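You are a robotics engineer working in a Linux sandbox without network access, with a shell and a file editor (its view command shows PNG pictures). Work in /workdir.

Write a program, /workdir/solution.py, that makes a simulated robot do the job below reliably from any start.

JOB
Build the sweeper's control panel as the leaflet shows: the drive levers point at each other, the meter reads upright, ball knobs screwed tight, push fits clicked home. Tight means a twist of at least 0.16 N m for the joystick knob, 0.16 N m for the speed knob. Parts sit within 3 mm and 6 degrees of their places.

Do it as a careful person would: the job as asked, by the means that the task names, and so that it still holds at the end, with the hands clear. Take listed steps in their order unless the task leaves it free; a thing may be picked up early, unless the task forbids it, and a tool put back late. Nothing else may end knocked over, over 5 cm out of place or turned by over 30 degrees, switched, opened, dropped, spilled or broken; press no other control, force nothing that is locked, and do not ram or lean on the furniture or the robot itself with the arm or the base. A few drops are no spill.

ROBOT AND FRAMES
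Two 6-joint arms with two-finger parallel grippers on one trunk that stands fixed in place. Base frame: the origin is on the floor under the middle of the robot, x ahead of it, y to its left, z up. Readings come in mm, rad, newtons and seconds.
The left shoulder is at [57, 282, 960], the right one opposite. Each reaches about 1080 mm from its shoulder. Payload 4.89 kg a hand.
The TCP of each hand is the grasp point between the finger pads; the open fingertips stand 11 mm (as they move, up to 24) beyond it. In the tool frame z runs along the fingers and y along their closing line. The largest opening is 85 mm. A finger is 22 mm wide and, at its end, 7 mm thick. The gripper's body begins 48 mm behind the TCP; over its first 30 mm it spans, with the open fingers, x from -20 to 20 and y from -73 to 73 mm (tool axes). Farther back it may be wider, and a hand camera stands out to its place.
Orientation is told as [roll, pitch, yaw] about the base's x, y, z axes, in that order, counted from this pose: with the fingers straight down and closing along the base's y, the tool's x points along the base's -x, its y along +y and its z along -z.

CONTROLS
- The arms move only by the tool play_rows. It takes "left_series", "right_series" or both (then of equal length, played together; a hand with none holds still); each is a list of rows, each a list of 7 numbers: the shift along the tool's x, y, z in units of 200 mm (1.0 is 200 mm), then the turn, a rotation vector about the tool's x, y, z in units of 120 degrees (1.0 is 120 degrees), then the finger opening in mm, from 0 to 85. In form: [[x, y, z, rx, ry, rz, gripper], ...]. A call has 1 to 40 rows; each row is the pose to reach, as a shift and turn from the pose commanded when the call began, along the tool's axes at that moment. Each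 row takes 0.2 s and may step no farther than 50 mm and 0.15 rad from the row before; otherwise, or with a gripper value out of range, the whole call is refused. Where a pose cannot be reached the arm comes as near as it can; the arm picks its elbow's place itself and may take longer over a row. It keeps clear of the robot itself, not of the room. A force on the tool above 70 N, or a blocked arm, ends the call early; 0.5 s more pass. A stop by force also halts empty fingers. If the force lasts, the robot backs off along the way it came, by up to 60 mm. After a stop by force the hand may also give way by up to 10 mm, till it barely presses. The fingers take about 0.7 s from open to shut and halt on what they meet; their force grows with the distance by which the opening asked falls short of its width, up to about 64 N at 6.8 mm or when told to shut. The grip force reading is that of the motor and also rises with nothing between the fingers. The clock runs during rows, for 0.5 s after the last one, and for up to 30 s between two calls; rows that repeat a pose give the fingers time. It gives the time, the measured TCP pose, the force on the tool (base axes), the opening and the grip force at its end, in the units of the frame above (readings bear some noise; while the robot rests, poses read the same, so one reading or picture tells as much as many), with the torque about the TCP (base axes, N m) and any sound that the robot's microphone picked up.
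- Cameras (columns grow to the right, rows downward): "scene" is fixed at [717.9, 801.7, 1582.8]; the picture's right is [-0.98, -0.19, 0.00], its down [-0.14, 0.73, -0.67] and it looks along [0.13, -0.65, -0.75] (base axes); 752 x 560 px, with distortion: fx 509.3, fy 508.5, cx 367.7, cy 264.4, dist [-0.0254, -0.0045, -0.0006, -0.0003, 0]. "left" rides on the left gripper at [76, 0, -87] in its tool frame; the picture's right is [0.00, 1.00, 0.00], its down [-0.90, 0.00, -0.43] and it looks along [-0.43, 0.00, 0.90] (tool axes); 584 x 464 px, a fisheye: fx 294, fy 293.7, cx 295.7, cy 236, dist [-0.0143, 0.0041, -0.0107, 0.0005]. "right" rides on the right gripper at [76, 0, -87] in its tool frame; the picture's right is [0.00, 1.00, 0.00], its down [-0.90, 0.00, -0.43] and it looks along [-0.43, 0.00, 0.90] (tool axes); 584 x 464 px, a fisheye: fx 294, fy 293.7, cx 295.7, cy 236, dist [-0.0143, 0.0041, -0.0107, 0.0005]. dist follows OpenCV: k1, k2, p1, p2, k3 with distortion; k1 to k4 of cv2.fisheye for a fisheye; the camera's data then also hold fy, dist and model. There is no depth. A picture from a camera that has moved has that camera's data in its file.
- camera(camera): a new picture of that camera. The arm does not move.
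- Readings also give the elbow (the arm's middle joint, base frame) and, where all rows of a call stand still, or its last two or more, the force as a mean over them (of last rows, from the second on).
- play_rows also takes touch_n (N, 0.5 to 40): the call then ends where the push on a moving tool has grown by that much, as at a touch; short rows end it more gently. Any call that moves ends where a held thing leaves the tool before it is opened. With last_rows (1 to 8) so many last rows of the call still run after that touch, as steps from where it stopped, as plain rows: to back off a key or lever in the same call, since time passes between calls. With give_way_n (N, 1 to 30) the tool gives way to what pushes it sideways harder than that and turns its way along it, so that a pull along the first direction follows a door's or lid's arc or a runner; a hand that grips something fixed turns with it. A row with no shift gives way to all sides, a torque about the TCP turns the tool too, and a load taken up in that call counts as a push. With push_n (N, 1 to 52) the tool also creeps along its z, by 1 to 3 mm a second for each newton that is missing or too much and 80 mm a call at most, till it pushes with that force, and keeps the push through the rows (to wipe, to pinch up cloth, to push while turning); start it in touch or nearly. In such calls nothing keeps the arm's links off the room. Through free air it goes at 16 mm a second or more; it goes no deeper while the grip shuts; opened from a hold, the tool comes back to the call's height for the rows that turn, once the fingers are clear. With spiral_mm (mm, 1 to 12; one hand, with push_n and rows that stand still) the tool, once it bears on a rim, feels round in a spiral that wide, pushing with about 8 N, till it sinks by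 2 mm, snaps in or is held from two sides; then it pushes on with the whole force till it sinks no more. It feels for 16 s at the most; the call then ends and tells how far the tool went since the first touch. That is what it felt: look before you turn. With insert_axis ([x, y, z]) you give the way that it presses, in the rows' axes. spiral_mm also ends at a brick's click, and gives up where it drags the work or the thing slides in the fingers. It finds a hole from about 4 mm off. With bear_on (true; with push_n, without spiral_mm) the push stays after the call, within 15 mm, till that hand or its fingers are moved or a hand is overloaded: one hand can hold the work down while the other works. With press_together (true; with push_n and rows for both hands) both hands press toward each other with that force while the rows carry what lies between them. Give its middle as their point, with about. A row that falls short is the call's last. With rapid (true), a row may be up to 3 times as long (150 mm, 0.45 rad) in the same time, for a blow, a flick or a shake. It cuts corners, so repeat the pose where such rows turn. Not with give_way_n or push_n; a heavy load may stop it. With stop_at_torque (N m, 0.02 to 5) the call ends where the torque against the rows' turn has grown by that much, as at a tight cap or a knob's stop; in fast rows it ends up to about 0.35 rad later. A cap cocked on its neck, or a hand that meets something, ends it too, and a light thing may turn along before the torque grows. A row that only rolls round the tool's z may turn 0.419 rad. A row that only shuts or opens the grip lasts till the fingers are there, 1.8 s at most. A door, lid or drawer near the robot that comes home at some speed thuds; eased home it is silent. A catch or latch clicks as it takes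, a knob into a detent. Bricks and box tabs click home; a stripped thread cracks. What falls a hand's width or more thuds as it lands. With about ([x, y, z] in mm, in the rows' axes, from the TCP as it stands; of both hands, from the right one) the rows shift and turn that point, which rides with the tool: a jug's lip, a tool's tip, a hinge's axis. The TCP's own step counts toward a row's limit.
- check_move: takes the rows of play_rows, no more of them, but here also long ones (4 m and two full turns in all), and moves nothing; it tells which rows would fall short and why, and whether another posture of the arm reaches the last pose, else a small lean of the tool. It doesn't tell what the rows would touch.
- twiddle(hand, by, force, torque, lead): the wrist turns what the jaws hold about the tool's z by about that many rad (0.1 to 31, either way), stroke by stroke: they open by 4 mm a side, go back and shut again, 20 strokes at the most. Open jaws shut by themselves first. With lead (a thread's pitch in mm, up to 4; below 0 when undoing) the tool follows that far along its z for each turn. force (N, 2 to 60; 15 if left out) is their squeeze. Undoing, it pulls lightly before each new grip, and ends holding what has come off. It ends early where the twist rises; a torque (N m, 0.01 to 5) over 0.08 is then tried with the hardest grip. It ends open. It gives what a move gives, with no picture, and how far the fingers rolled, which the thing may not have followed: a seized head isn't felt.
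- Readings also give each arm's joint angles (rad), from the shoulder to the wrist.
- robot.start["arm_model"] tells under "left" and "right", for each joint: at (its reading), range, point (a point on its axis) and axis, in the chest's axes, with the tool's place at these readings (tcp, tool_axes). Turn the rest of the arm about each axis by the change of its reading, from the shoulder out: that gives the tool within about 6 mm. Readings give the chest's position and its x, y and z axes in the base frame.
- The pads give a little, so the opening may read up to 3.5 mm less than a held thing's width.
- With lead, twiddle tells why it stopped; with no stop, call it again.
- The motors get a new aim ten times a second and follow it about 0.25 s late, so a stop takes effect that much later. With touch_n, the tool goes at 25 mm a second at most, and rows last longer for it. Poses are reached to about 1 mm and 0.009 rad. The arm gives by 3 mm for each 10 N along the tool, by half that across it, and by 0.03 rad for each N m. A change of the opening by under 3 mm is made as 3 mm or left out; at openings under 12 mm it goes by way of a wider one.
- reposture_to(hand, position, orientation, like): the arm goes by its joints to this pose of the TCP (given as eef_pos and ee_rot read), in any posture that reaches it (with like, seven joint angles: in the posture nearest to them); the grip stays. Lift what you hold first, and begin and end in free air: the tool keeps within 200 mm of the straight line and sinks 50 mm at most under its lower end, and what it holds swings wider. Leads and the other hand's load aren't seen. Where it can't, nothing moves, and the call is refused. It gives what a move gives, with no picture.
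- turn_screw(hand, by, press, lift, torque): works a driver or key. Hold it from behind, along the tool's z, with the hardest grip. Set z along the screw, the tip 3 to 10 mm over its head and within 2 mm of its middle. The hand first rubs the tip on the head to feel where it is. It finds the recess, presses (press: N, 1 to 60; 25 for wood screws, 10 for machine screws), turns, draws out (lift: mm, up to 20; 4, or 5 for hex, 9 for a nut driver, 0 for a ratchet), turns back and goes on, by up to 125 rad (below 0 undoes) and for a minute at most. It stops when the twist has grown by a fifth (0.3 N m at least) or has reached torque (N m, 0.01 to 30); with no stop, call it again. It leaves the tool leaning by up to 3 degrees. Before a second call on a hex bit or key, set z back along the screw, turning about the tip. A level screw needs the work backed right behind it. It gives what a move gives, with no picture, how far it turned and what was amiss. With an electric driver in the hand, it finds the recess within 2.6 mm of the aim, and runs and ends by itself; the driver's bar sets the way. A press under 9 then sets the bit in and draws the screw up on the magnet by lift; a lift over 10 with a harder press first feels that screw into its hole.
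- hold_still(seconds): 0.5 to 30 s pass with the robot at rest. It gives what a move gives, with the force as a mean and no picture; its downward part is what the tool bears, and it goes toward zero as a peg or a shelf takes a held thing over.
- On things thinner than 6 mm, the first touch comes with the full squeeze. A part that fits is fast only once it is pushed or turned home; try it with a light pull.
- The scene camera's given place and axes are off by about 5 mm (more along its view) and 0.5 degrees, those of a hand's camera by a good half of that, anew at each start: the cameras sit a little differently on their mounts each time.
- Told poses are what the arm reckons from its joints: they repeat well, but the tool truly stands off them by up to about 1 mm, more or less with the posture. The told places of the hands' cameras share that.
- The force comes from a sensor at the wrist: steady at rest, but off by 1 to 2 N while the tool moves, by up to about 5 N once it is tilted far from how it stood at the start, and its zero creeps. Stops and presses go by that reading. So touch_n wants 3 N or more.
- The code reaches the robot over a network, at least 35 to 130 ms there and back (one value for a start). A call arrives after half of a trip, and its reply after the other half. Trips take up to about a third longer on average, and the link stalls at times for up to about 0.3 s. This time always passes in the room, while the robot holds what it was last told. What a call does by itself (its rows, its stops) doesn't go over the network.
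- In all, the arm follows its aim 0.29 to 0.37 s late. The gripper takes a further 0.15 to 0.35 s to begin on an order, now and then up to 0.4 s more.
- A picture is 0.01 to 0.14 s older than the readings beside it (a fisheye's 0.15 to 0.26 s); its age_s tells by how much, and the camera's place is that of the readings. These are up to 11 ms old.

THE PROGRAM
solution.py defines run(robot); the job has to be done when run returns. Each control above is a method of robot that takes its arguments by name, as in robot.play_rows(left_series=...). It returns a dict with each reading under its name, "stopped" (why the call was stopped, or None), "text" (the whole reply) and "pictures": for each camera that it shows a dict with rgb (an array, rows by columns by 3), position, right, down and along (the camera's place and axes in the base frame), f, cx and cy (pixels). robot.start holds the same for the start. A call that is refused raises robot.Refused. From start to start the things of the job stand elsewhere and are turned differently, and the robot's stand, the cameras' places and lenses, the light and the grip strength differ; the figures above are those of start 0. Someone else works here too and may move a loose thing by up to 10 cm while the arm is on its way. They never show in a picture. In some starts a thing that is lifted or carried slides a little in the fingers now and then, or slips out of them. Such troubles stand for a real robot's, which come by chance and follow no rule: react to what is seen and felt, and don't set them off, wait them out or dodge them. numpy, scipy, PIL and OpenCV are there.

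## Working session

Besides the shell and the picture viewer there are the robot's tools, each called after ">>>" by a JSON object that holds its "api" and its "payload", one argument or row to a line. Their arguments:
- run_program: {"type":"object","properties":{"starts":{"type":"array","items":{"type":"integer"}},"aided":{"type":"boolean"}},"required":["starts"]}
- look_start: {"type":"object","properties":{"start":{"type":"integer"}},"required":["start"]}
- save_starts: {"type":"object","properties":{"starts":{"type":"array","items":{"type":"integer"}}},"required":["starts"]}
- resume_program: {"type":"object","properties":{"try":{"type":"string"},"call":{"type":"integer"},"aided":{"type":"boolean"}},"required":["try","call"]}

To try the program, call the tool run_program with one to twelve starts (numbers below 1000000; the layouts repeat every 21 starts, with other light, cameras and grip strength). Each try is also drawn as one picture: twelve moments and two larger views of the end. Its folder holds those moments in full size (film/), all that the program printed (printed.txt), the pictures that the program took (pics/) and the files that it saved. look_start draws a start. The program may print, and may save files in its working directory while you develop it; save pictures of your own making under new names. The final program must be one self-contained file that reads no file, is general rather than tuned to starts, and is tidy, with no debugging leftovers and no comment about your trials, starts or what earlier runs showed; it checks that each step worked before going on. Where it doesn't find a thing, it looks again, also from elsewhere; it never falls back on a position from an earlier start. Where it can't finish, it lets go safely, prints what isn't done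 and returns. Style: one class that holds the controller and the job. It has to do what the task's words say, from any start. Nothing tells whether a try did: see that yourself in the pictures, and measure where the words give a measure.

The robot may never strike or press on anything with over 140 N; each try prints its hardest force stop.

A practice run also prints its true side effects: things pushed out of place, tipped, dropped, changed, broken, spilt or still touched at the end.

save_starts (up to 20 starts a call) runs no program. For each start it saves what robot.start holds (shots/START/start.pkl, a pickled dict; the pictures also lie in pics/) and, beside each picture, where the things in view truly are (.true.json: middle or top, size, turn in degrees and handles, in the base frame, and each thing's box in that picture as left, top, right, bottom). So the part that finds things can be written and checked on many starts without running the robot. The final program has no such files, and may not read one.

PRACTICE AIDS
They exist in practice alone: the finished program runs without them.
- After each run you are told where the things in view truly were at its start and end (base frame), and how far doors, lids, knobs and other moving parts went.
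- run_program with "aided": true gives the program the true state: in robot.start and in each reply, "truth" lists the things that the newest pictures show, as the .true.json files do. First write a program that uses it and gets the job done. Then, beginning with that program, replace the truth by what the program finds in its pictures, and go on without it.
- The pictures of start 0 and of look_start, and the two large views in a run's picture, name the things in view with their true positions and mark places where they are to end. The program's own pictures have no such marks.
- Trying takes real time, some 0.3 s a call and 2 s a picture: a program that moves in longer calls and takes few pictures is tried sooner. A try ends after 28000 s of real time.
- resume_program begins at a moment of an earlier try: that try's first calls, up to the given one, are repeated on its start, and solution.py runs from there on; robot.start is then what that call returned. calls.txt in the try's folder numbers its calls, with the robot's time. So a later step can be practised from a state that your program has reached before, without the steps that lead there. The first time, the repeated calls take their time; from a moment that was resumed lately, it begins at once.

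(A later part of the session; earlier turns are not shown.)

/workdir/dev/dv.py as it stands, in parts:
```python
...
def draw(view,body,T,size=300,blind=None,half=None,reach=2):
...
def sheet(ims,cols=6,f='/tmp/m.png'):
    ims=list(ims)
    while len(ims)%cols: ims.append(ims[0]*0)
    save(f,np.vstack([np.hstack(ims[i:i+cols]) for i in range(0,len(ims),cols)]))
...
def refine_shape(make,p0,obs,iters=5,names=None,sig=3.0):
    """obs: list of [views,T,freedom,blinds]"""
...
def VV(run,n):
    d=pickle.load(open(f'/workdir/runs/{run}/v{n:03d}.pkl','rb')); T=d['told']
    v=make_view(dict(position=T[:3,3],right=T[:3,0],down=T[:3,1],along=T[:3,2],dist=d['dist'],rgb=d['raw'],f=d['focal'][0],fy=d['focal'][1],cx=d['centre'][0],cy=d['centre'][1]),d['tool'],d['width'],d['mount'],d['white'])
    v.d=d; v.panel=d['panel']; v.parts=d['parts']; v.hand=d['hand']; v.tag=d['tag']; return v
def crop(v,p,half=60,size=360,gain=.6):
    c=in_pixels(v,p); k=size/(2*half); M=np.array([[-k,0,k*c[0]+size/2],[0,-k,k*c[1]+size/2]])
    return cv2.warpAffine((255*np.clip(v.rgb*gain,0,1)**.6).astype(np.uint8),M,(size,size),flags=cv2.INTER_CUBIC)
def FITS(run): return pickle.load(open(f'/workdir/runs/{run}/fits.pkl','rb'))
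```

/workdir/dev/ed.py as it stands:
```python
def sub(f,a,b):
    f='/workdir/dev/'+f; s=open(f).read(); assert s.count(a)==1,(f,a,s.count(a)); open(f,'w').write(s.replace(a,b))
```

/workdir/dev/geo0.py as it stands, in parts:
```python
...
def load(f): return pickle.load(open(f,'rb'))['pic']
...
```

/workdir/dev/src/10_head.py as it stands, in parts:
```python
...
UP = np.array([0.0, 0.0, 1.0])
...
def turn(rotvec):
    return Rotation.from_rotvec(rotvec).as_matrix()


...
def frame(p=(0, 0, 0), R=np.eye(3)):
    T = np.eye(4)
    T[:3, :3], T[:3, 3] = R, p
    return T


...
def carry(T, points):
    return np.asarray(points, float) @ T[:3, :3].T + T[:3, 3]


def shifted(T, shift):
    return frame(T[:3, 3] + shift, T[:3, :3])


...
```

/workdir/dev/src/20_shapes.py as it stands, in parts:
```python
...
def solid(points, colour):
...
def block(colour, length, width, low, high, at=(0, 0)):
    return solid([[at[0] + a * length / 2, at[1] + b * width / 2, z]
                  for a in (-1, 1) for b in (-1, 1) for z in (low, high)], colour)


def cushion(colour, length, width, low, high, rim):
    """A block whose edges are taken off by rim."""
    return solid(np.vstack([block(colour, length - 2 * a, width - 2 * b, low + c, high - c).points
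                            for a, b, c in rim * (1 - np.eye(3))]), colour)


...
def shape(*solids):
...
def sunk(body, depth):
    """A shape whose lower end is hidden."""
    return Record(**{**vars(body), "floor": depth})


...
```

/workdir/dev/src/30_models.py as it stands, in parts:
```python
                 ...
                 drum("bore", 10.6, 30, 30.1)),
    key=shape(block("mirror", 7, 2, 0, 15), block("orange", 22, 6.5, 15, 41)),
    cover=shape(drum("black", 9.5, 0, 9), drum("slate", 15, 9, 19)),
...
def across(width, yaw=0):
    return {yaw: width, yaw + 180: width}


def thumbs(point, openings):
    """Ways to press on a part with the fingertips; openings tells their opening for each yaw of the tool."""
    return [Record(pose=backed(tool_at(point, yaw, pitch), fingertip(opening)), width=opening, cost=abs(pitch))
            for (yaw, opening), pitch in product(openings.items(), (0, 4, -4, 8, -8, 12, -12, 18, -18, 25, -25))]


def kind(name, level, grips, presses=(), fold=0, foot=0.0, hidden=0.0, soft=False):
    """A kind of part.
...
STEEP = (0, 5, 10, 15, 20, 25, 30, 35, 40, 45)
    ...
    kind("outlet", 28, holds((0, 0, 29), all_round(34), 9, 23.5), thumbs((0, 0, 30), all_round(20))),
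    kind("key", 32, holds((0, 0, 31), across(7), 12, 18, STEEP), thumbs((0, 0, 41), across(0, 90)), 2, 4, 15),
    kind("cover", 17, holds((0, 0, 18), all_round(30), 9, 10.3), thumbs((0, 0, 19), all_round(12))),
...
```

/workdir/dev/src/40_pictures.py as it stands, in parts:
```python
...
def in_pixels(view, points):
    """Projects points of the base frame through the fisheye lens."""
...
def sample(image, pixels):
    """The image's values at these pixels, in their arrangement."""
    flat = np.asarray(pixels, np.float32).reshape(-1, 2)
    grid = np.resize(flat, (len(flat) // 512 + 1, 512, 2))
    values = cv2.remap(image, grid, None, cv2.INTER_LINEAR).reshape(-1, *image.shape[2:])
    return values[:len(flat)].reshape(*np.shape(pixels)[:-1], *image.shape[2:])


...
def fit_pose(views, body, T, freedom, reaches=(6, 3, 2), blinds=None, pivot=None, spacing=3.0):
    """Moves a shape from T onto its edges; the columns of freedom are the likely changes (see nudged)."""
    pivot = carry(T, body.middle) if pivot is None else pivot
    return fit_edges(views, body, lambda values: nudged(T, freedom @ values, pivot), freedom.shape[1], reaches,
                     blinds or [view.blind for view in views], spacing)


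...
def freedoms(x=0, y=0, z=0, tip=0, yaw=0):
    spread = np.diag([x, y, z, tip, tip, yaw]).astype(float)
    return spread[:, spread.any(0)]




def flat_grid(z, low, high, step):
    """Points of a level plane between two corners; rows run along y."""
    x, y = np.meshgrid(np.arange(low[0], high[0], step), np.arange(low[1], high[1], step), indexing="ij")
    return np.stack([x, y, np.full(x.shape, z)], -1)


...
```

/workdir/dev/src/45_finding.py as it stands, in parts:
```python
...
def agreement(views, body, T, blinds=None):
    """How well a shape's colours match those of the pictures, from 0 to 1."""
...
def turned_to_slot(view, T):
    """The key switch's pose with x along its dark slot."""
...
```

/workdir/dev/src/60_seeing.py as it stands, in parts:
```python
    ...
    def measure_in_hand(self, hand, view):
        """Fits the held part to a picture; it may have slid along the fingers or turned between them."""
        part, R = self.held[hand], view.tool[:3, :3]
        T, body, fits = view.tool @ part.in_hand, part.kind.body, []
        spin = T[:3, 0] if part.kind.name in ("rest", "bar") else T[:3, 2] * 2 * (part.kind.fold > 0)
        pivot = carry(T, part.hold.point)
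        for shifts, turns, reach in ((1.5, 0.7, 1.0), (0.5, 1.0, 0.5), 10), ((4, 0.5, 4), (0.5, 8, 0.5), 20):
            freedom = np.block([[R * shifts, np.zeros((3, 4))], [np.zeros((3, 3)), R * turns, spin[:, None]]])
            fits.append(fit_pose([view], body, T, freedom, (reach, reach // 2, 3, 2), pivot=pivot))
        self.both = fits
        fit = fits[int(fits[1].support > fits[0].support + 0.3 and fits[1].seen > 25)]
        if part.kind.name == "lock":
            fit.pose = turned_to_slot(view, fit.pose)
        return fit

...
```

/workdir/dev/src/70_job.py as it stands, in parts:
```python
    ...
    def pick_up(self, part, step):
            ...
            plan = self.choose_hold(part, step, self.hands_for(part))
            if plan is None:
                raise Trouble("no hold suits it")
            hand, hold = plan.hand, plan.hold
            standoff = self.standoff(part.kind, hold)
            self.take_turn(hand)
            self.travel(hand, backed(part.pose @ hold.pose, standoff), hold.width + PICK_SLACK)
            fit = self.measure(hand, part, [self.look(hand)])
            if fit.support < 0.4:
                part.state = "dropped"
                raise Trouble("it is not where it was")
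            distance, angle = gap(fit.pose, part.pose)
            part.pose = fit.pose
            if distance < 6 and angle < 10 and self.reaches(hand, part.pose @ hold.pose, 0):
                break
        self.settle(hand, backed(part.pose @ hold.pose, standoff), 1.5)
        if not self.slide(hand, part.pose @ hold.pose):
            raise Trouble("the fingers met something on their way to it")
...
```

```bash
cd /workdir/dev; cat h_dev.py h_exp3.py h_exp6.py build.py ed.py lg.sh; cat dv.py; cat mock.py; ls
```

```text
import pickle, traceback, time
np.set_printoptions(precision=1,suppress=True,linewidth=200)
def show(T): return np.r_[T[:3,3],np.degrees(yaw_of(T)),tilt_of(T)].round(1)
def rel(A,B):
    D=inverse(A)@B; return np.r_[D[:3,3],np.degrees(rotvec_of(D))].round(1)
LOG=open('log.txt','w')
def log(*a):
    import re
    LOG.write(re.sub(r' +',' ',' '.join(map(str,a))).replace('[ ','[').replace('. ',' ').replace('.]',']')+'\n'); LOG.flush()
class Dev(PanelBuilder):
    tag=''; n=0; calls=0; loud=False; fits=[]; goal=None; marks=[]
    def mark(self,m): self.marks.append(m)
    def look(self,hand):
        v=super().look(hand); self.n+=1; self.calls+=1; v.n=self.n
        pickle.dump(dict(hand=hand,tag=self.tag,raw=v.raw,told=v.told,dist=v.dist,focal=v.focal,centre=v.centre,tool=v.tool,width=self.width(hand),mount=self.mount[hand],white=self.white[hand],panel=self.panel[hand],
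            fixtures={k:T for k,(_,T) in self.fixtures.items()},call=self.calls,parts=[(p.kind.name,self.pose_now(p),p.state) for p in self.parts]),open(f'v{self.n:03d}.pkl','wb'))
        return v
    def note(self,what,name,f,T0,more=''):
        log(f' {what} v{self.n} d={rel(T0,f.pose)} n{f.seen} s {f.support:.2f}',f'a {f.agreement:.2f}' if hasattr(f,'agreement') else '',more)
        self.fits.append((what,name,self.n,f.pose,T0)); pickle.dump(self.fits,open('fits.pkl','wb'))
    def measure(self,hand,part,views,*a,**k):
        f=super().measure(hand,part,views,*a,**k); self.note('measure',part.kind.name,f,part.pose); return f
    def inspect(self,hand,part,goal):
        f=super().inspect(hand,part,goal); self.note('after',part.kind.name,f,goal); return f
    def measure_in_hand(self,hand,view):
        T=view.tool@self.held[hand].in_hand; f=super().measure_in_hand(hand,view)
        self.note('inhand',self.held[hand].kind.name,f,T,f'w {self.width(hand)} tilt {180-tilt_of(view.tool):.0f}'+(' SLID' if getattr(self,'both',[f])[0] is not f else '')+f' [{self.both[0].support:.2f} {self.both[1].support:.2f}]'); return f
    def measure_panel(self,hand,view,near):
        f=super().measure_panel(hand,view,near); P=self.panel[hand]; d=carry(inverse(P),carry(f.pose@inverse(P),near))-carry(inverse(P),near)
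        if np.abs(d).max()>1.2 or f.support<0.6: log(f' panel d={d} yaw {rel(P,f.pose)[5]} n{f.seen} s {f.support:.2f}')
        return f
    def insert(self,hand,goal,step):
        self.goal=goal; return super().insert(hand,goal,step)
    def push(self,hand,*a):
        self.peak=0; r=super().push(hand,*a); self.mark(f'p{self.peak:.0f}'); log(' push',a,round(self.peak)); return r
    def press_on(self,part):
        self.mark('T'); log(' thumb'); return super().press_on(part)
    def call(self,control,**a):
        r=super().call(control,**a); self.calls+=1
        extra=[l.split('; the commanded')[0].replace('the force on the tool changed by as much as was asked','touch').replace('it sank and bears again, or is held from two sides','sank').replace(' hand)',')').replace('tool went since the first touch','went').replace('stopped in row','row') for l in r['text'].splitlines() if not l.startswith(('left_','right_','chest','time')) and 'joints allow' not in l and 'stops so far' not in l]
        h=a.get('hand') or ('left' if 'left_series' in a else 'right'); opts=' '.join(f'{k[:5]}={v:.3g}' for k,v in a.items() if np.isscalar(v) and k!='hand')
        self.peak=max(getattr(self,'peak',0),self.force(h)[2])
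        if 'spiral_mm' in a: self.mark('sp')
        for key,m in (('snap','!'),('thud','THUD'),('limit','70N'),('left the tool','DROP'),('crack','CRACK')):
            if key in ' '.join(extra): self.mark(m)
        if extra or self.loud:
            where=rel(self.goal,self.pose_now(self.held[h])) if self.held[h] and self.goal is not None else self.tool(h)[:3,3]
            log(f' [{self.calls} {r["time"]:.0f}s] {control[:4]} {opts} {where} F {self.force(h)} w {self.width(h)} g {r[h+"_grip_force"]}',' | '.join(extra))
        return r
def run(robot):
    b=Dev(robot); out=[]
    b.survey()
    for h in HANDS: log(h,show(b.panel[h]),b.mount[h])
    if b.missing(): out.append('MISSING '+str([k.name for k in b.missing()]))
    for st in LEAFLET:
        b.tag=st.name; b.marks=[]; log('==',st.name,b.calls,round(b.state['time']))
        for attempt in range(3):
            b.goal=None
            try:
                if not b.fit_part(st): b.mark('NOTFAST')
                break
            except (Trouble,robot.Refused) as e:
                log(' TROUBLE',e); b.mark(f'<{e}>')
                if 'not to be found' in str(e): break
                try: b.clear_up()
                except (Trouble,robot.Refused) as e: log(' TROUBLE2',e); b.mark(f'<<{e}>>')
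        out.append(st.kind.name+':'+''.join(b.marks))
    for h in HANDS:
        b.take_turn(h); b.tag='end'; P=b.panel[h]; x,y=carry(P,(-SIDE[h]*230,-10,0))[:2]; b.look_from(h,x-30,y*SIDE[h],1000); b.park(h)
    log('##',' '.join(out)); print(' '.join(out))
def run(robot):
    b=Dev(robot); out=[]
    b.survey()
    order=['light','meter','seal','seal','lever','horn','lock','outlet','cover','boot','brake','broom','speed','joystick','key','bar']
    for name in order+order[::-1][:9]:
        st=[s for s in LEAFLET if s.kind.name==name][0]
        b.tag=st.name; b.marks=[]; log('==',st.name,b.calls,round(b.state['time']))
        try:
            part=b.part_for(st); plan=b.pick_up(part,st); h=plan.hand
            b.aim(h,plan.goal,st); d=b.fits[-1]; r=rel(d[4],d[3]); 
            b.travel(h,shifted(part.home[1],UP*(part.kind.hidden+40))@inverse(part.in_hand))
            v=b.look(h); f=b.measure_in_hand(h,v); d=b.fits[-1]; r2=rel(d[4],d[3])
            big=max(np.abs(r).max(),np.abs(r2).max())>2.5 or b.both[0].support<0.45
            out.append(name+(f'{r}{r2}{b.both[0].support:.2f}' if big and name!='boot' else '')); b.put_back(h)
        except Trouble as e:
            log(' TROUBLE',e); out.append(f'{name}:<{e}>')
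            try: b.clear_up()
            except Trouble as e: out.append(f'<<{e}>>')
    print(' '.join(out))
import sys,glob
src=''.join(open(f).read() for f in sorted(glob.glob('/workdir/dev/src/*.py')))
for a in sys.argv[1:]: src+='\n\n'+open('/workdir/dev/'+a).read()
open('/workdir/solution.py','w').write(src)
compile(src,'solution.py','exec')
def sub(f,a,b):
    f='/workdir/dev/'+f; s=open(f).read(); assert s.count(a)==1,(f,a,s.count(a)); open(f,'w').write(s.replace(a,b))
#!/bin/bash
# lg.sh run 'step name'
awk -v s="== $2" 'index($0,"== ")==1{p=(index($0,s)==1)} p' /workdir/runs/$1/log.txt | sed -e 's/row [0-9]* (\(left\|right\)): //; s/the \(left\|right\) went/went/' | cut -c1-${3:-170}
import sys,pickle,glob,time; sys.path.insert(0,'/workdir')
exec(''.join(open(f).read() for f in sorted(glob.glob('/workdir/dev/src/*.py'))))
from geo0 import save,load,loadpng,rays
np.set_printoptions(precision=2,suppress=True,linewidth=200)
BA=np.array([[-0.24,0.14,1.26,-0.16,0.06,-0.46],[-0.9,-0.19,1.73,0.35,-0.01,-0.34]])
_st=pickle.load(open('/workdir/shots/0/start.pkl','rb'))
def told(p): return frame(p['position'],np.column_stack([p['right'],p['down'],p['along']]))
MOUNT=inverse(PanelBuilder(Record(start=_st)).tool('left'))@told(_st['pictures']['left'])
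def V0(n,run='005_start0',w=85):
    f=glob.glob(f'/workdir/runs/{run}/{n:03d}_*.pkl')[0]; p=load(f); r='right' in f
    return make_view(p,told(p)@inverse(MOUNT),w,BA[int(r)],np.array([150,145,143.]) if r else np.array([125,120,118.]))
def draw(view,body,T,size=300,blind=None,half=None,reach=2):
    c=in_pixels(view,carry(T,body.middle)); px=in_pixels(view,carry(T,body.points))
    h=half or max(np.abs(px-c).max()*1.15,15); k=size/(2*h)
    M=np.array([[-k,0,k*c[0]+size/2],[0,-k,k*c[1]+size/2]])
    im=cv2.warpAffine((255*np.clip(view.rgb*.6,0,1)**.6).astype(np.uint8),M,(size,size),flags=cv2.INTER_CUBIC)
    e=outline(view,body,T,view.blind if blind is None else blind)
    if len(e.points):
        t,n,ok=find_edges(view,e,T,reach)
        for q,o in zip(in_pixels(view,carry(T,e.points)),ok): cv2.circle(im,tuple(np.round((M@[*q,1])*4).astype(int)),4,(0,255,0) if o else (255,0,255),-1,shift=2)
    return im
def sheet(ims,cols=6,f='/tmp/m.png'):
    ims=list(ims)
    while len(ims)%cols: ims.append(ims[0]*0)
    save(f,np.vstack([np.hstack(ims[i:i+cols]) for i in range(0,len(ims),cols)]))
def show(T): return np.r_[T[:3,3],np.degrees(yaw_of(T)),tilt_of(T)].round(2)
def label(im,t): cv2.putText(im,t,(3,15),0,.5,(255,255,0),1); return im

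def sidev(v,T,x0,x1,z0,z1,k=4,step=10,gain=1.0):
    u,z=np.meshgrid(np.arange(x0,x1,1/k),np.arange(z1,z0,-1/k))
    im=(255*np.clip(sample(v.rgb,in_pixels(v,carry(T,np.stack([u,0*u,z],-1))))*gain,0,1)**.5).astype(np.uint8)
    im=np.ascontiguousarray(im)
    for a in range(int(np.ceil(x0/step))*step,int(x1),step):
        for b in range(int(np.ceil(z0/step))*step,int(z1),step):
            cv2.drawMarker(im,(int((a-x0)*k),int((z1-b)*k)),(255,0,0) if a%50==0 and b%50==0 else (0,255,255),0,5 if a%50==0 and b%50==0 else 2)
    return im

_D={}
def D8(n):
    if n not in _D:
        d=pickle.load(open(f'/workdir/runs/008_start{n}/data.pkl','rb')); c=pickle.load(open('/workdir/dev/cal008.pkl','rb'))[n]
        vs=[make_view(v['pic'],v['tool'],85,c[v['hand']][0],c[v['hand']][1]) for v in d['views']]
        tr={}
        for v in d['views']:
            for t in v['truth']: tr[(t['name'],round(t['centre'][0]/8),round(t['centre'][1]/8))]=t
        T=[]
        for t in tr.values():
            if not any(o['name']==t['name'] and np.hypot(*np.subtract(o['centre'],t['centre'])[:2])<10 for o in T): T.append(t)
        _D[n]=Record(views=vs,truth=T,panel={h:c[h][2] for h in HANDS},start=d['start'])
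    return _D[n]
NAMES={'light switch':'light','battery meter':'meter','horn button':'horn','key switch':'lock','power outlet':'outlet','ignition key':'key','outlet cover':'cover','joystick boot':'boot','lever seal':'seal','speed knob':'speed','joystick knob':'joystick','brake handle':'brake','broom knob':'broom','drive lever':'lever','hand rest':'rest','grab bar':'bar'}
def true_pose(t):
    k=NAMES.get(t['name']); T=upright(*t['centre'][:2],t['foot_top_z'][0],np.radians(t['yaw']))
    if k=='lever': T=T@frame((-60,0,0.3),turn([0,np.radians(2),0]))
    return k,T
def refine_shape(make,p0,obs,iters=5,names=None,sig=3.0):
    """obs: list of [views,T,freedom,blinds]"""
    p=np.array(p0,float)
    for it in range(iters):
        body=make(*p); alts=[make(*(p+d)) for d in np.eye(len(p))*0.3]
        H=np.eye(len(p))/sig**2; g=(p-np.array(p0))/sig**2; sup=[]
        for o in obs:
            vs,T,fr,bl=o
            f=fit_pose(vs,body,T,fr,(4,2) if it else (8,4,2),bl); o[1]=T=f.pose; sup.append(f.support)
            if f.support<0.3: continue
            Js,Jp,E=[],[],[]
            for v,b in zip(vs,bl or [v.blind for v in vs]):
                e=outline(v,body,T,b,1.5)
                if len(e.points)<5: continue
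                tg,nm,ok=find_edges(v,e,T,3); at=in_pixels(v,carry(T,e.points))
                err=((at-tg)*nm).sum(1); J=np.zeros((len(at),len(p)))
                for j,a in enumerate(alts):
                    e2=outline(v,a,T,b,0.5)
                    if len(e2.points)==0: continue
                    a2,_,n2=edge_normals(v,e2,T); dd=np.linalg.norm(at[:,None]-a2[None],axis=2)+3*(1-nm@n2.T)+9*(e.colour[:,None]!=e2.colour[None]); i=dd.argmin(1)
                    ok&=dd.min(1)<1.8; J[:,j]=((a2[i]-at)*n2[i]).sum(1)/0.3
                piv=carry(T,body.middle)
                Q=np.column_stack([((in_pixels(v,carry(nudged(T,c*0.01,piv),e.points))-at)*nm).sum(1)*100 for c in fr.T])
                Js.append(J[ok]);Jp.append(Q[ok]);E.append(err[ok])
            if not Js: continue
            J,Q,E=np.vstack(Js),np.vstack(Jp),np.concatenate(E); w=0.2/(1+(E/1.2)**2)**2
            A=np.linalg.inv(Q.T@(Q*w[:,None])+np.eye(Q.shape[1])); B=J.T@(Q*w[:,None])
            H+=J.T@(J*w[:,None])-B@A@B.T; g+=J.T@(w*E)-B@A@(Q.T@(w*E))
        p=p-np.clip(np.linalg.solve(H,g),-3,3)
    print('  support',np.round(np.percentile(sup,[10,50]),2),len(sup),'p',p.round(1).tolist(),'sd',np.sqrt(np.diag(np.linalg.inv(H))).round(1).tolist(),flush=True)
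    return p

def top(v,T,c,z,half=30,k=5,gain=.6,step=10):
    u,w=np.meshgrid(np.arange(-half,half,1/k),np.arange(half,-half,-1/k))
    im=np.ascontiguousarray((255*np.clip(sample(v.rgb,in_pixels(v,carry(T,np.stack([u+c[0],w+c[1],0*u+z],-1))))*gain,0,1)**.8).astype(np.uint8))
    for a in range(-half,half,step):
        for b in range(-half,half,step): cv2.drawMarker(im,(int((a+half)*k),int((half-b)*k)),(255,0,0) if a==b==0 else (0,255,255),0,3)
    return im

def VV(run,n):
    d=pickle.load(open(f'/workdir/runs/{run}/v{n:03d}.pkl','rb')); T=d['told']
    v=make_view(dict(position=T[:3,3],right=T[:3,0],down=T[:3,1],along=T[:3,2],dist=d['dist'],rgb=d['raw'],f=d['focal'][0],fy=d['focal'][1],cx=d['centre'][0],cy=d['centre'][1]),d['tool'],d['width'],d['mount'],d['white'])
    v.d=d; v.panel=d['panel']; v.parts=d['parts']; v.hand=d['hand']; v.tag=d['tag']; return v
def crop(v,p,half=60,size=360,gain=.6):
    c=in_pixels(v,p); k=size/(2*half); M=np.array([[-k,0,k*c[0]+size/2],[0,-k,k*c[1]+size/2]])
    return cv2.warpAffine((255*np.clip(v.rgb*gain,0,1)**.6).astype(np.uint8),M,(size,size),flags=cv2.INTER_CUBIC)
def FITS(run): return pickle.load(open(f'/workdir/runs/{run}/fits.pkl','rb'))
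import sys,os,pickle,time
os.makedirs('/tmp/mock',exist_ok=True); os.chdir('/tmp/mock'); sys.path.insert(0,'/workdir/dev')
exec(open('/workdir/solution.py').read())
import dv
TR=pickle.load(open('/workdir/dev/truth21.pkl','rb'))
class Fake:
    class Refused(Exception): pass
    def __init__(s):
        s.start=dict(dv._st); s.st={k:v for k,v in s.start.items() if k not in('pictures','arm_model')}; s.st['text']=''; s.b=None; s.plan=None
    def camera(s,camera):
        p=dict(dv._st['pictures'][camera]); T=s.b.tool(camera)@dv.MOUNT
        p.update(position=T[:3,3],right=T[:3,0],down=T[:3,1],along=T[:3,2]); return dict(pictures={camera:p})
    def twiddle(s,**a): return dict(s.st,stopped='the twist at the wrist rose to the torque asked for',text='')
    def play_rows(s,**a):
        h='left' if 'left_series' in a else 'right'; rows=np.array(a[h+'_series']); b=s.b; stopped=None; text=''
        assert len(rows)<=40; prev=np.eye(4); T0=b.tool(h)
        for r in rows:
            S=frame(r[:3]*200,turn(r[3:6]*np.radians(120))); d,an=gap(prev,S); assert d<=50 and an<=8.59,(d,an); prev=S
        T=T0@S; part=b.held[h]; s.st['time']+=0.2*len(rows)+.6
        if part is not None and b.goal is not None and 'touch_n' in a:
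            z=(T@part.in_hand)[2,3]-b.goal[2,3]-s.step().rest
            if z<0: T=shifted(T,-UP*z); stopped='touch'
        if part is not None and len(rows)==4 and part.kind.name not in('outlet','bar'): text='heard: snap'
        s.st[h+'_eef_pos']=T[:3,3]; s.st[h+'_ee_rot']=Rotation.from_matrix(T[:3,:3]@FINGERS_DOWN).as_euler('xyz')
        w=rows[-1,6]; g=0
        if part is not None: w,g=part.hold.width,30
        elif s.plan is not None and w<s.plan.hold.width-1 and not b.goal is not None: w,g=s.plan.hold.width,30
        s.st[h+'_gripper_width']=w; s.st[h+'_grip_force']=g
        return dict(s.st,stopped=stopped,text=text)
    def step(s): return [q for q in LEAFLET if q.name==s.b.tag][0]
class Mock(Dev):
    def __init__(b,robot): super().__init__(robot); robot.b=b
    def survey(b):
        T=TR[N]; p=[t for t in T if t['name']=='control panel'][0]; P=upright(*p['centre'][:2],790,np.radians(p['yaw'])); b.panel={h:P for h in HANDS}
        for t in T:
            if t['name'] in dv.NAMES:
                k,X=dv.true_pose(t)
                b.parts.append(Record(kind=KINDS[k],pose=X if KINDS[k].fold else upright(*X[:3,3]),state='loose'))
        for i,k in enumerate(b.missing()): b.parts.append(Record(kind=k,pose=upright(650+75*i,-640,750,-1.3),state='loose'))
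        for h,k in zip(HANDS,('lever','bar')):
            X=min([q.pose for q in b.parts if q.kind.name==k],key=lambda X:X[0,3]); b.fixtures[h]=RACKS[h].body,upright(*X[:2,3],750,yaw_of(X))
        K=[q.pose for q in b.parts if q.kind.name=='key'][0]; b.fixtures['key']=KEY_BLOCK,upright(*K[:2,3],750,yaw_of(K))
    def choose_hold(b,*a,**k): b.robot.plan=super().choose_hold(*a,**k); return b.robot.plan
    def measure(b,hand,part,views):
        f=super().measure(hand,part,views); f.pose=part.pose; f.support=.9; return f
    def measure_in_hand(b,hand,view):
        f=super().measure_in_hand(hand,view); f.pose=b.pose_now(b.held[hand]); return f
    def inspect(b,hand,part,goal):
        f=super().inspect(hand,part,goal); f.pose=goal; f.support=.9; return f
    def measure_panel(b,hand,view,near):
        f=super().measure_panel(hand,view,near); f.pose=b.panel[hand]; f.support=.9; return f
Dev=Mock
for N in map(int,sys.argv[1:]):
    t=time.time(); r=Fake(); run(r); print(N,'sim',round(r.st['time']),'cpu',round(time.time()-t),flush=True)
ba.py
base0.py
build.py
cal008.pkl
dv.py
ed.py
geo0.py
h_dev.py
h_exp1.py
h_exp2.py
h_exp3.py
h_exp4.py
h_exp5.py
h_exp6.py
h_res.py
h_state.py
h_survey.py
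kin0.py
lg.sh
mkstate.py
mock.py
mont.py
pp.sh
src
sum1.py
t1.py
t10.py
t11.py
t12.py
t13.py
t14.py
t15.py
t16.py
t17.py
t18.py
t19.py
t2.py
t20.py
t21.py
t22.py
t3.py
t4.py
t5.py
t6.py
t7.py
t8.py
t9.py
truth21.pkl
```

```bash
cd /workdir/dev; cat t19.py | head -40; cat t22.py | head -30; grep -h "measure" ../runs/013_start4[0-8]/log.txt | head -0; for r in 013_start37 013_start40 014_start44; do ./lg.sh $r 'ignition key'; done
```

```text
from dv import *
import re
def relT(r): return frame(r[:3],turn(np.radians(r[3:])))
def cases(name,run='013'):
    out=[]
    for f in sorted(glob.glob(f'/workdir/runs/{run}_start*/log.txt')):
        R=f.split('/')[-2]; F=FITS(R)
        for blk in open(f).read().split('== ')[1:]:
            if name not in blk.split('\n')[0]: continue
            ih=re.findall(r'inhand v(\d+)',blk); t=[x for x in re.findall(r'touch=8 \[(.*?)\]',blk) if len(x.split())==6]
            if len(ih)==1 and t:
                n=int(ih[0]); ft=[q for q in F if q[2]==n][0]; r=np.array(t[-1].split(),float)
                out.append(Record(run=R,n=n,v=VV(R,n),prior=ft[4],fit=ft[3],true=ft[3]@inverse(relT(r*[1,1,0,1,1,1])),r=r,sp=blk.count('spira')))
    return out
def hoop2(span,height,size,radius,peg,pr):
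    half=span/2
    return shape(*tube([(-half,peg,0,radius),*bend(size-half,height-size,size,radius,0),*bend(half-size,height-size,size,radius,90),(half,peg,180,radius)]),*[drum('mirror',pr,0,peg,(s*half,0)) for s in(-1,1)])
def lever2(peg,h,size,r,L,kx,kr):
    return shape(block("mirror", 16, 16, 0, peg), *tube([(0, peg, 0, r), *bend(size, h-size, size, r, 0), (130, h, 90, r)]),
                lathe("black", (134, 7.4), (143, kr*13/14.7), (150.5, kr), (158.5, kr*13/14.7), (L, 7.4), at=(kx, 0)))
if __name__=='__main__':
    for name,make,p0 in (('grab bar',lambda h,s,r,p:hoop2(270,h,s,r,p,10),(118.7,31.6,10.2,28)),('hand rest',lambda h,s,r,p:hoop2(104,h,s,r,p,9),(99.7,30.5,9.2,28)),('drive lever',lever2,(38,122.4,32,10.2,166.4,114.4,14.7))):
        C=cases(name); print(name,len(C))
        obs=[[[c.v],c.true,freedoms(.7,.7,.7,.3,.3),None] for c in C]
        refine_shape(make,p0,obs,6,sig=4)
from dv import *
ims=[]
for run,ns,p in (('016_start0',(68,69,70),(772,13,800)),('016_start49',(66,67,68),(777,-39,794)),('016_start49',(44,45,46),(796,-388,766))):
    for n in ns:
        v=VV(run,n); ims.append(crop(v,p,36,300))
v=VV('016_start49',35); ims+= [crop(VV('016_start49',n),(705,-437,770),36,300) for n in (35,36,37)]
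sheet(ims,6)
== ignition key 153 327
 measure v36 d=[0.9 0.9 -0 0.2 0.1 -2.2] n42 s 0.54 a 1.00 
 inhand v37 d=[3.6 0 -0.4 0 -3.9 0 ] n7 s 0.87 w 8.0 tilt 0 SLID
 panel d=[1.1 -1.4 0 ] yaw 0.0 n251 s 0.95
 [165 355s] play touch=5 [-0 0.1 15.5 0.1 0.1 0.1] F [-0.8 -0.5 0.4] w 8.0 g 50.4 touch
 [166 356s] play touch=9 [-0 0.1 15.5 0.1 0.1 0.1] F [-1.1 -0.5 0.9] w 8.0 g 50.3 touch
 [167 362s] play push_=10 spira=4 [2.2 1 2.8 0.8 0.1 0.1] F [-0.3 0.3 1.2] w 8.0 g 50.8 went: [0.2, -2.4, -12.7] | sank
 [168 363s] play touch=8 [2.2 1 2.8 0.8 0.1 0.1] F [-0.7 0.2 1.1] w 8.0 g 50.9 touch
 push 33
 push 50
 after v38 d=[0.3 0.2 3.8 -0.1 0.1 0.2] n17 s 0.70 
 thumb
 [177 388s] play touch=4 [749.6 37.9 851.6] F [0 -0.5 0.2] w 0.0 g 40.8 heard: snap | touch
== ignition key 124 266
 measure v31 d=[-0.8 0.5 -0 -0.7 0 2.3] n33 s 0.74 a 1.00 
 inhand v32 d=[-2.5 -0 -0.4 -0 2.7 0 ] n7 s 0.92 w 8.0 tilt 0 SLID
 [135 292s] play touch=5 [-1.9 0.4 13.5 0.2 0.3 0.4] F [0.8 3.7 -1.7] w 8.0 g 38.7 touch
 [136 293s] play touch=9 [-2.2 0.5 0.1 0.2 0.4 0.3] F [-0.4 3.3 5.7] w 8.0 g 38.9 heard: snap
 [137 295s] play touch=8 [-2.2 0.6 0.1 0.3 0.5 0.3] F [-0.4 0.5 1.1] w 8.0 g 39.1 touch
 after v33 d=[-0.1 -0 1.2 0 -0 -0 ] n14 s 0.64 
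```

View /workdir/start0/pics/000_scene.png

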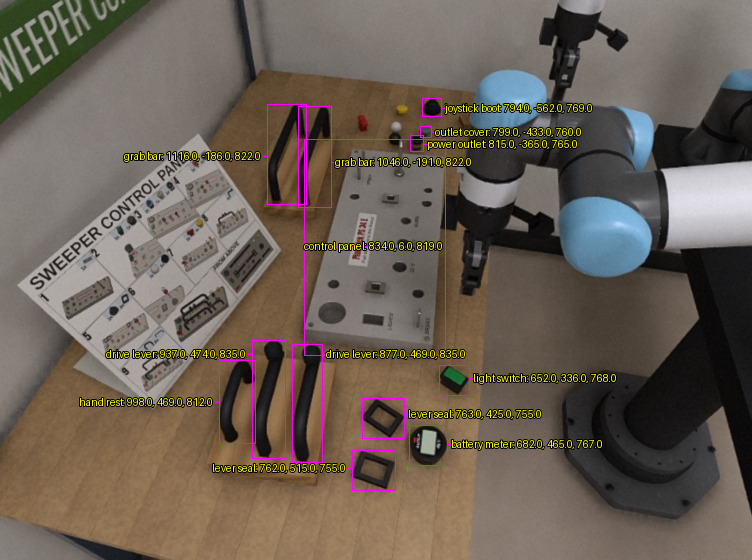

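```bash
cd /workdir/dev; cat > t23.py <<'E'
from dv import *
obs=[];ims=[]
for f in sorted(glob.glob('/workdir/runs/01[3-6]_start*/fits.pkl')):
    R=f.split('/')[-2]
    for what,name,n,T,T0 in FITS(R):
        if what=='measure' and name=='key': obs.append([[VV(R,n)],T,freedoms(1,1,0,1.5,3),None])
print(len(obs))
def key(L,W,lo,hi,rim,rz):
    return sunk(shape(solid([[a*x,b*y,z] for a in(-1,1) for b in(-1,1) for x,y,z in ((L/2-rim,W/2,lo+.8),(L/2,W/2,lo+rz),(L/2,W/2,hi-rz),(L/2-rim,W/2,hi-.8),(L/2-rim,W/2-.8,hi),(L/2-rim,W/2-.8,lo))],'orange')),15)
p=refine_shape(key,(22,6.5,15,41,3,3),obs,6)
for o in obs[:12]: ims.append(draw(o[0][0],key(*p),o[1],240))
for run,ns,q in (('016_start0',(68,69,70),(772,13,800)),('016_start49',(66,67,68),(777,-39,794))):
    for n in ns: ims.append(crop(VV(run,n),q,36,240))
sheet(ims,6)
E
python t23.py
```

```text
20
  support [0.73 0.84] 20 p [22.0, 7.4, 14.8, 42.7, 3.5, 2.1] sd [1.3, 0.1, 1.3, 1.2, 2.7, 1.7]
```

View /tmp/m.png

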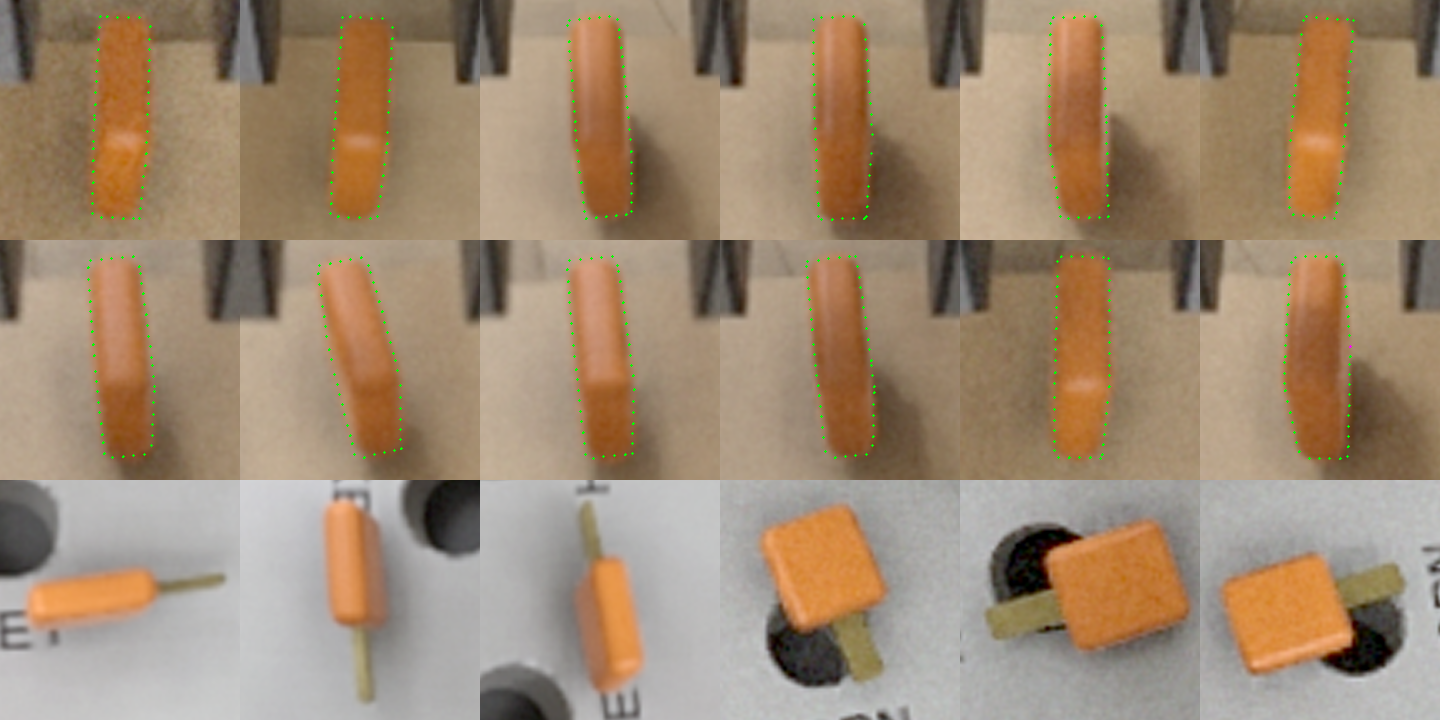

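```bash
cd /workdir/dev; cat > t24.py <<'E'
from dv import *
TR=pickle.load(open('truth21.pkl','rb'))
seen=set()
for N in TR:
    for t in TR[N]:
        if t['name'] not in seen: seen.add(t['name']); print(t['name'],t['size'],t['foot_top_z'])
v=VV('016_start49',67); 
for n in (66,67,68):
    v=VV('016_start49',n); 
    g=flat_grid(794,(740,-80),(815,-5),0.5); tt=sample(v.tint,in_pixels(v,g)); m=(tt[...,2]>0.06)&(tt[...,1]<0.06)
    print(m.sum(),np.percentile(tt[m],[5,50,95],axis=0))
for n in (68,69,70):
    v=VV('016_start0',n); 
    g=flat_grid(803,(740,-25),(805,50),0.5); tt=sample(v.tint,in_pixels(v,g)); m=(tt[...,2]>0.06)&(tt[...,1]<0.06)
    print(m.sum(),np.percentile(tt[m],[5,50,95],axis=0))
E
python t24.py
```

```text
control panel [570.0, 240.0, 138.0] [750.0, 888.0]
drive lever [144.0, 29.0, 162.0] [752.0, 919.0]
lever seal [42.0, 58.0, 11.0] [750.0, 761.0]
joystick boot [54.0, 54.0, 38.0] [750.0, 788.0]
grab bar [299.0, 22.0, 132.0] [756.0, 888.0]
hand rest [130.0, 19.0, 113.0] [756.0, 869.0]
battery meter [59.0, 59.0, 34.0] [750.0, 784.0]
light switch [27.0, 45.0, 36.0] [750.0, 786.0]
horn button [29.0, 29.0, 33.0] [750.0, 783.0]
key switch [32.0, 32.0, 32.0] [750.0, 782.0]
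ignition key [24.0, 8.0, 42.0] [754.0, 796.0]
power outlet [35.0, 35.0, 31.0] [750.0, 781.0]
outlet cover [31.0, 31.0, 20.0] [750.0, 770.0]
302 [[-1.33  0.02  0.07]
 [-0.67  0.05  0.13]
 [-0.41  0.06  0.18]]
343 [[-1.92  0.03  0.07]
 [-0.7   0.05  0.14]
 [-0.5   0.06  0.18]]
392 [[-1.52  0.02  0.07]
 [-0.63  0.05  0.15]
 [-0.39  0.06  0.19]]
115 [[-0.72  0.03  0.06]
 [-0.53  0.04  0.09]
 [-0.41  0.05  0.11]]
199 [[-0.7   0.02  0.06]
 [-0.44  0.04  0.1 ]
 [-0.2   0.05  0.12]]
170 [[-0.71  0.03  0.06]
 [-0.57  0.04  0.1 ]
 [-0.32  0.05  0.13]]
```

```bash
cd /workdir/dev; python - <<'E'
from ed import sub
sub('src/30_models.py','''    wood=(''','''    brass=((-0.9, 0.025, 0.08), (-0.25, 0.06, 0.19), (0.4, 0.025, 0.03)),
    wood=(''')
E
cat > t23.py <<'E'
from dv import *
obs=[];ims=[]
for f in sorted(glob.glob('/workdir/runs/01[3-6]_start*/fits.pkl'))[::2]:
    R=f.split('/')[-2]
    for what,name,n,T,T0 in FITS(R):
        if what=='measure' and name=='key': obs.append([[VV(R,n)],T,freedoms(1,1,0,1.5,3),None])
def key(L,W,lo,hi,rim,b,t):
    return shape(block('brass',b,t,0,lo),cushion('orange',L,W,lo,hi,rim))
p0=(23,7.5,15,42,1.5,7,2)
ex=[]
for run,ns,q,lie,z in (('016_start0',(68,69,70),(772,13),turn([0,np.pi/2,0]),801.5),('016_start49',(66,67,68),(777,-39),turn([np.pi/2,0,0]),794)):
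    vs=[VV(run,n) for n in ns]; best=None; body=key(*p0)
    for yaw in range(0,360,15):
        T=frame((*q,z),turn(UP*np.radians(yaw))@lie)@frame((0,0,-28))
        f=fit_pose(vs,body,T,freedoms(4,4,1,5,10),(10,5,3,2)); m=f.support*agreement(vs,body,f.pose)
        if best is None or m>best[0]: best=m,f
    print(best[0],best[1].support,best[1].pose)
    ex.append([vs,best[1].pose,freedoms(1,1,1,3,3),None])
p=refine_shape(key,p0,ex,6)
for o in ex:
    for v in o[0]: ims.append(draw(v,key(*p),o[1],240))
for o in obs[:6]:
    f=fit_pose(o[0],sunk(key(*p),15),o[1],o[2]); print(round(f.support,2),end=' '); ims.append(draw(o[0][0],sunk(key(*p),15),f.pose,240))
sheet(ims,6)
E
python t23.py
```

```text
0.6849747094830639 0.7447238102392034 [[  0.    -0.99  -0.13 775.27]
 [ -0.02  -0.13   0.99  -9.13]
 [ -1.     0.    -0.02 803.09]
 [  0.     0.     0.     1.  ]]
0.7226470303303978 0.7623898080029662 [[ -0.33   0.02   0.94 757.57]
 [  0.94   0.02   0.33 -45.09]
 [ -0.01   1.    -0.02 794.77]
 [  0.     0.     0.     1.  ]]
  support [0.91 0.91] 2 p [23.6, 7.1, 16.0, 41.3, 2.0, 7.2, 2.0] sd [0.4, 0.4, 0.4, 0.4, 0.4, 0.5, 0.4]
0.67 0.59 0.66 0.8 0.81 0.68 
```

View /tmp/m.png

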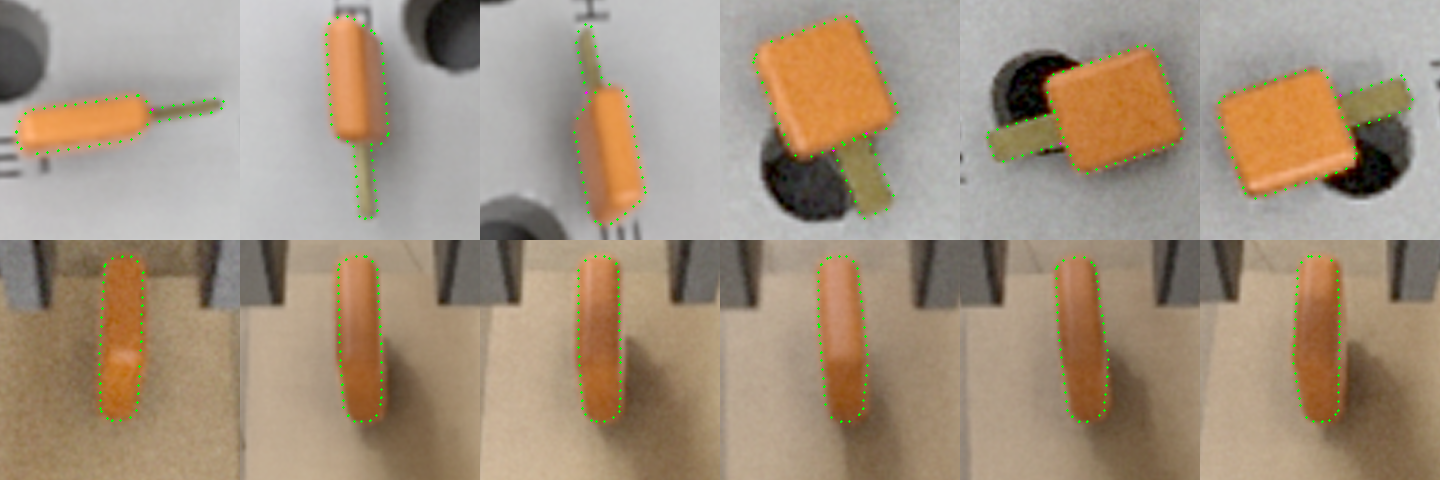

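```bash
cd /workdir/dev; python - <<'E'
from ed import sub
sub('src/30_models.py','''key=shape(block("mirror", 7, 2, 0, 15), block("orange", 22, 6.5, 15, 41)),''','''key=shape(block("brass", 7.2, 2, 0, 15.5), cushion("orange", 23.7, 7.6, 15.5, 41.5, 1.8)),''')
sub('src/30_models.py','''across(7), 12, 18, STEEP), thumbs((0, 0, 41), across(0, 90)), 2, 4, 15)''','''across(7.6), 12, 18, STEEP), thumbs((0, 0, 41.5), across(0, 90)), 2, 4, 15)''')
s=open('src/60_seeing.py').read()
a=s.index('        T, body, fits = view.tool'); b=s.index('        if part.kind.name == "lock":\n            fit.pose = turned_to_slot(view, fit.pose)')
s=s[:a]+'''        T = view.tool @ part.in_hand
        spin = T[:3, 0] if part.kind.name in ("rest", "bar") else T[:3, 2] * 2 * (part.kind.fold > 0)

        def guess(slid, shifts, turns, reach, doubt):
            freedom = np.block([[R * shifts, np.zeros((3, 4))], [np.zeros((3, 3)), R * turns, spin[:, None]]])
            found = fit_pose([view], part.kind.body, shifted(T, -UP * slid), freedom, (reach, reach // 2, 3, 2),
                             pivot=carry(T, part.hold.point))
            found.merit = found.support - doubt * (1 if found.seen > 25 else 9)
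            return found

        firm = (1.5, 0.7, 1.0), (0.5, 1.0, 0.5), 10
        self.both = [guess(0, *firm, 0), guess(4.5, *firm, 0.12), guess(9, *firm, 0.18),
                     guess(0, (4, 0.5, 4), (0.5, 8, 0.5), 20, 0.3)]
        fit = max(self.both, key=lambda found: found.merit)
'''+s[b:]
open('src/60_seeing.py','w').write(s)
sub('src/70_job.py','if fit.support < 0.4:\n                part.state','if fit.support < (0.25 if fit.agreement > 0.85 else 0.4):\n                part.state')
sub('h_dev.py','''f' [{self.both[0].support:.2f} {self.both[1].support:.2f}]')''','''str([round(float(q.support),2) for q in self.both]))''')
E
python build.py h_dev.py h_exp3.py && time python mock.py 3
```

```text
light:!p0 meter:!p0 horn:!p0 lock:!p0 outlet:p0Tp0NOTFAST key:!p0 cover:!p0 boot: seal: seal: speed: joystick: brake:!p0 broom:!p0 lever:!p0 lever:!p0 rest:!p0 bar:p0Tp0NOTFAST bar:p0Tp0NOTFAST
3 sim 604 cpu 21
real	0m23.002s
user	0m22.696s
sys	0m0.437s
```

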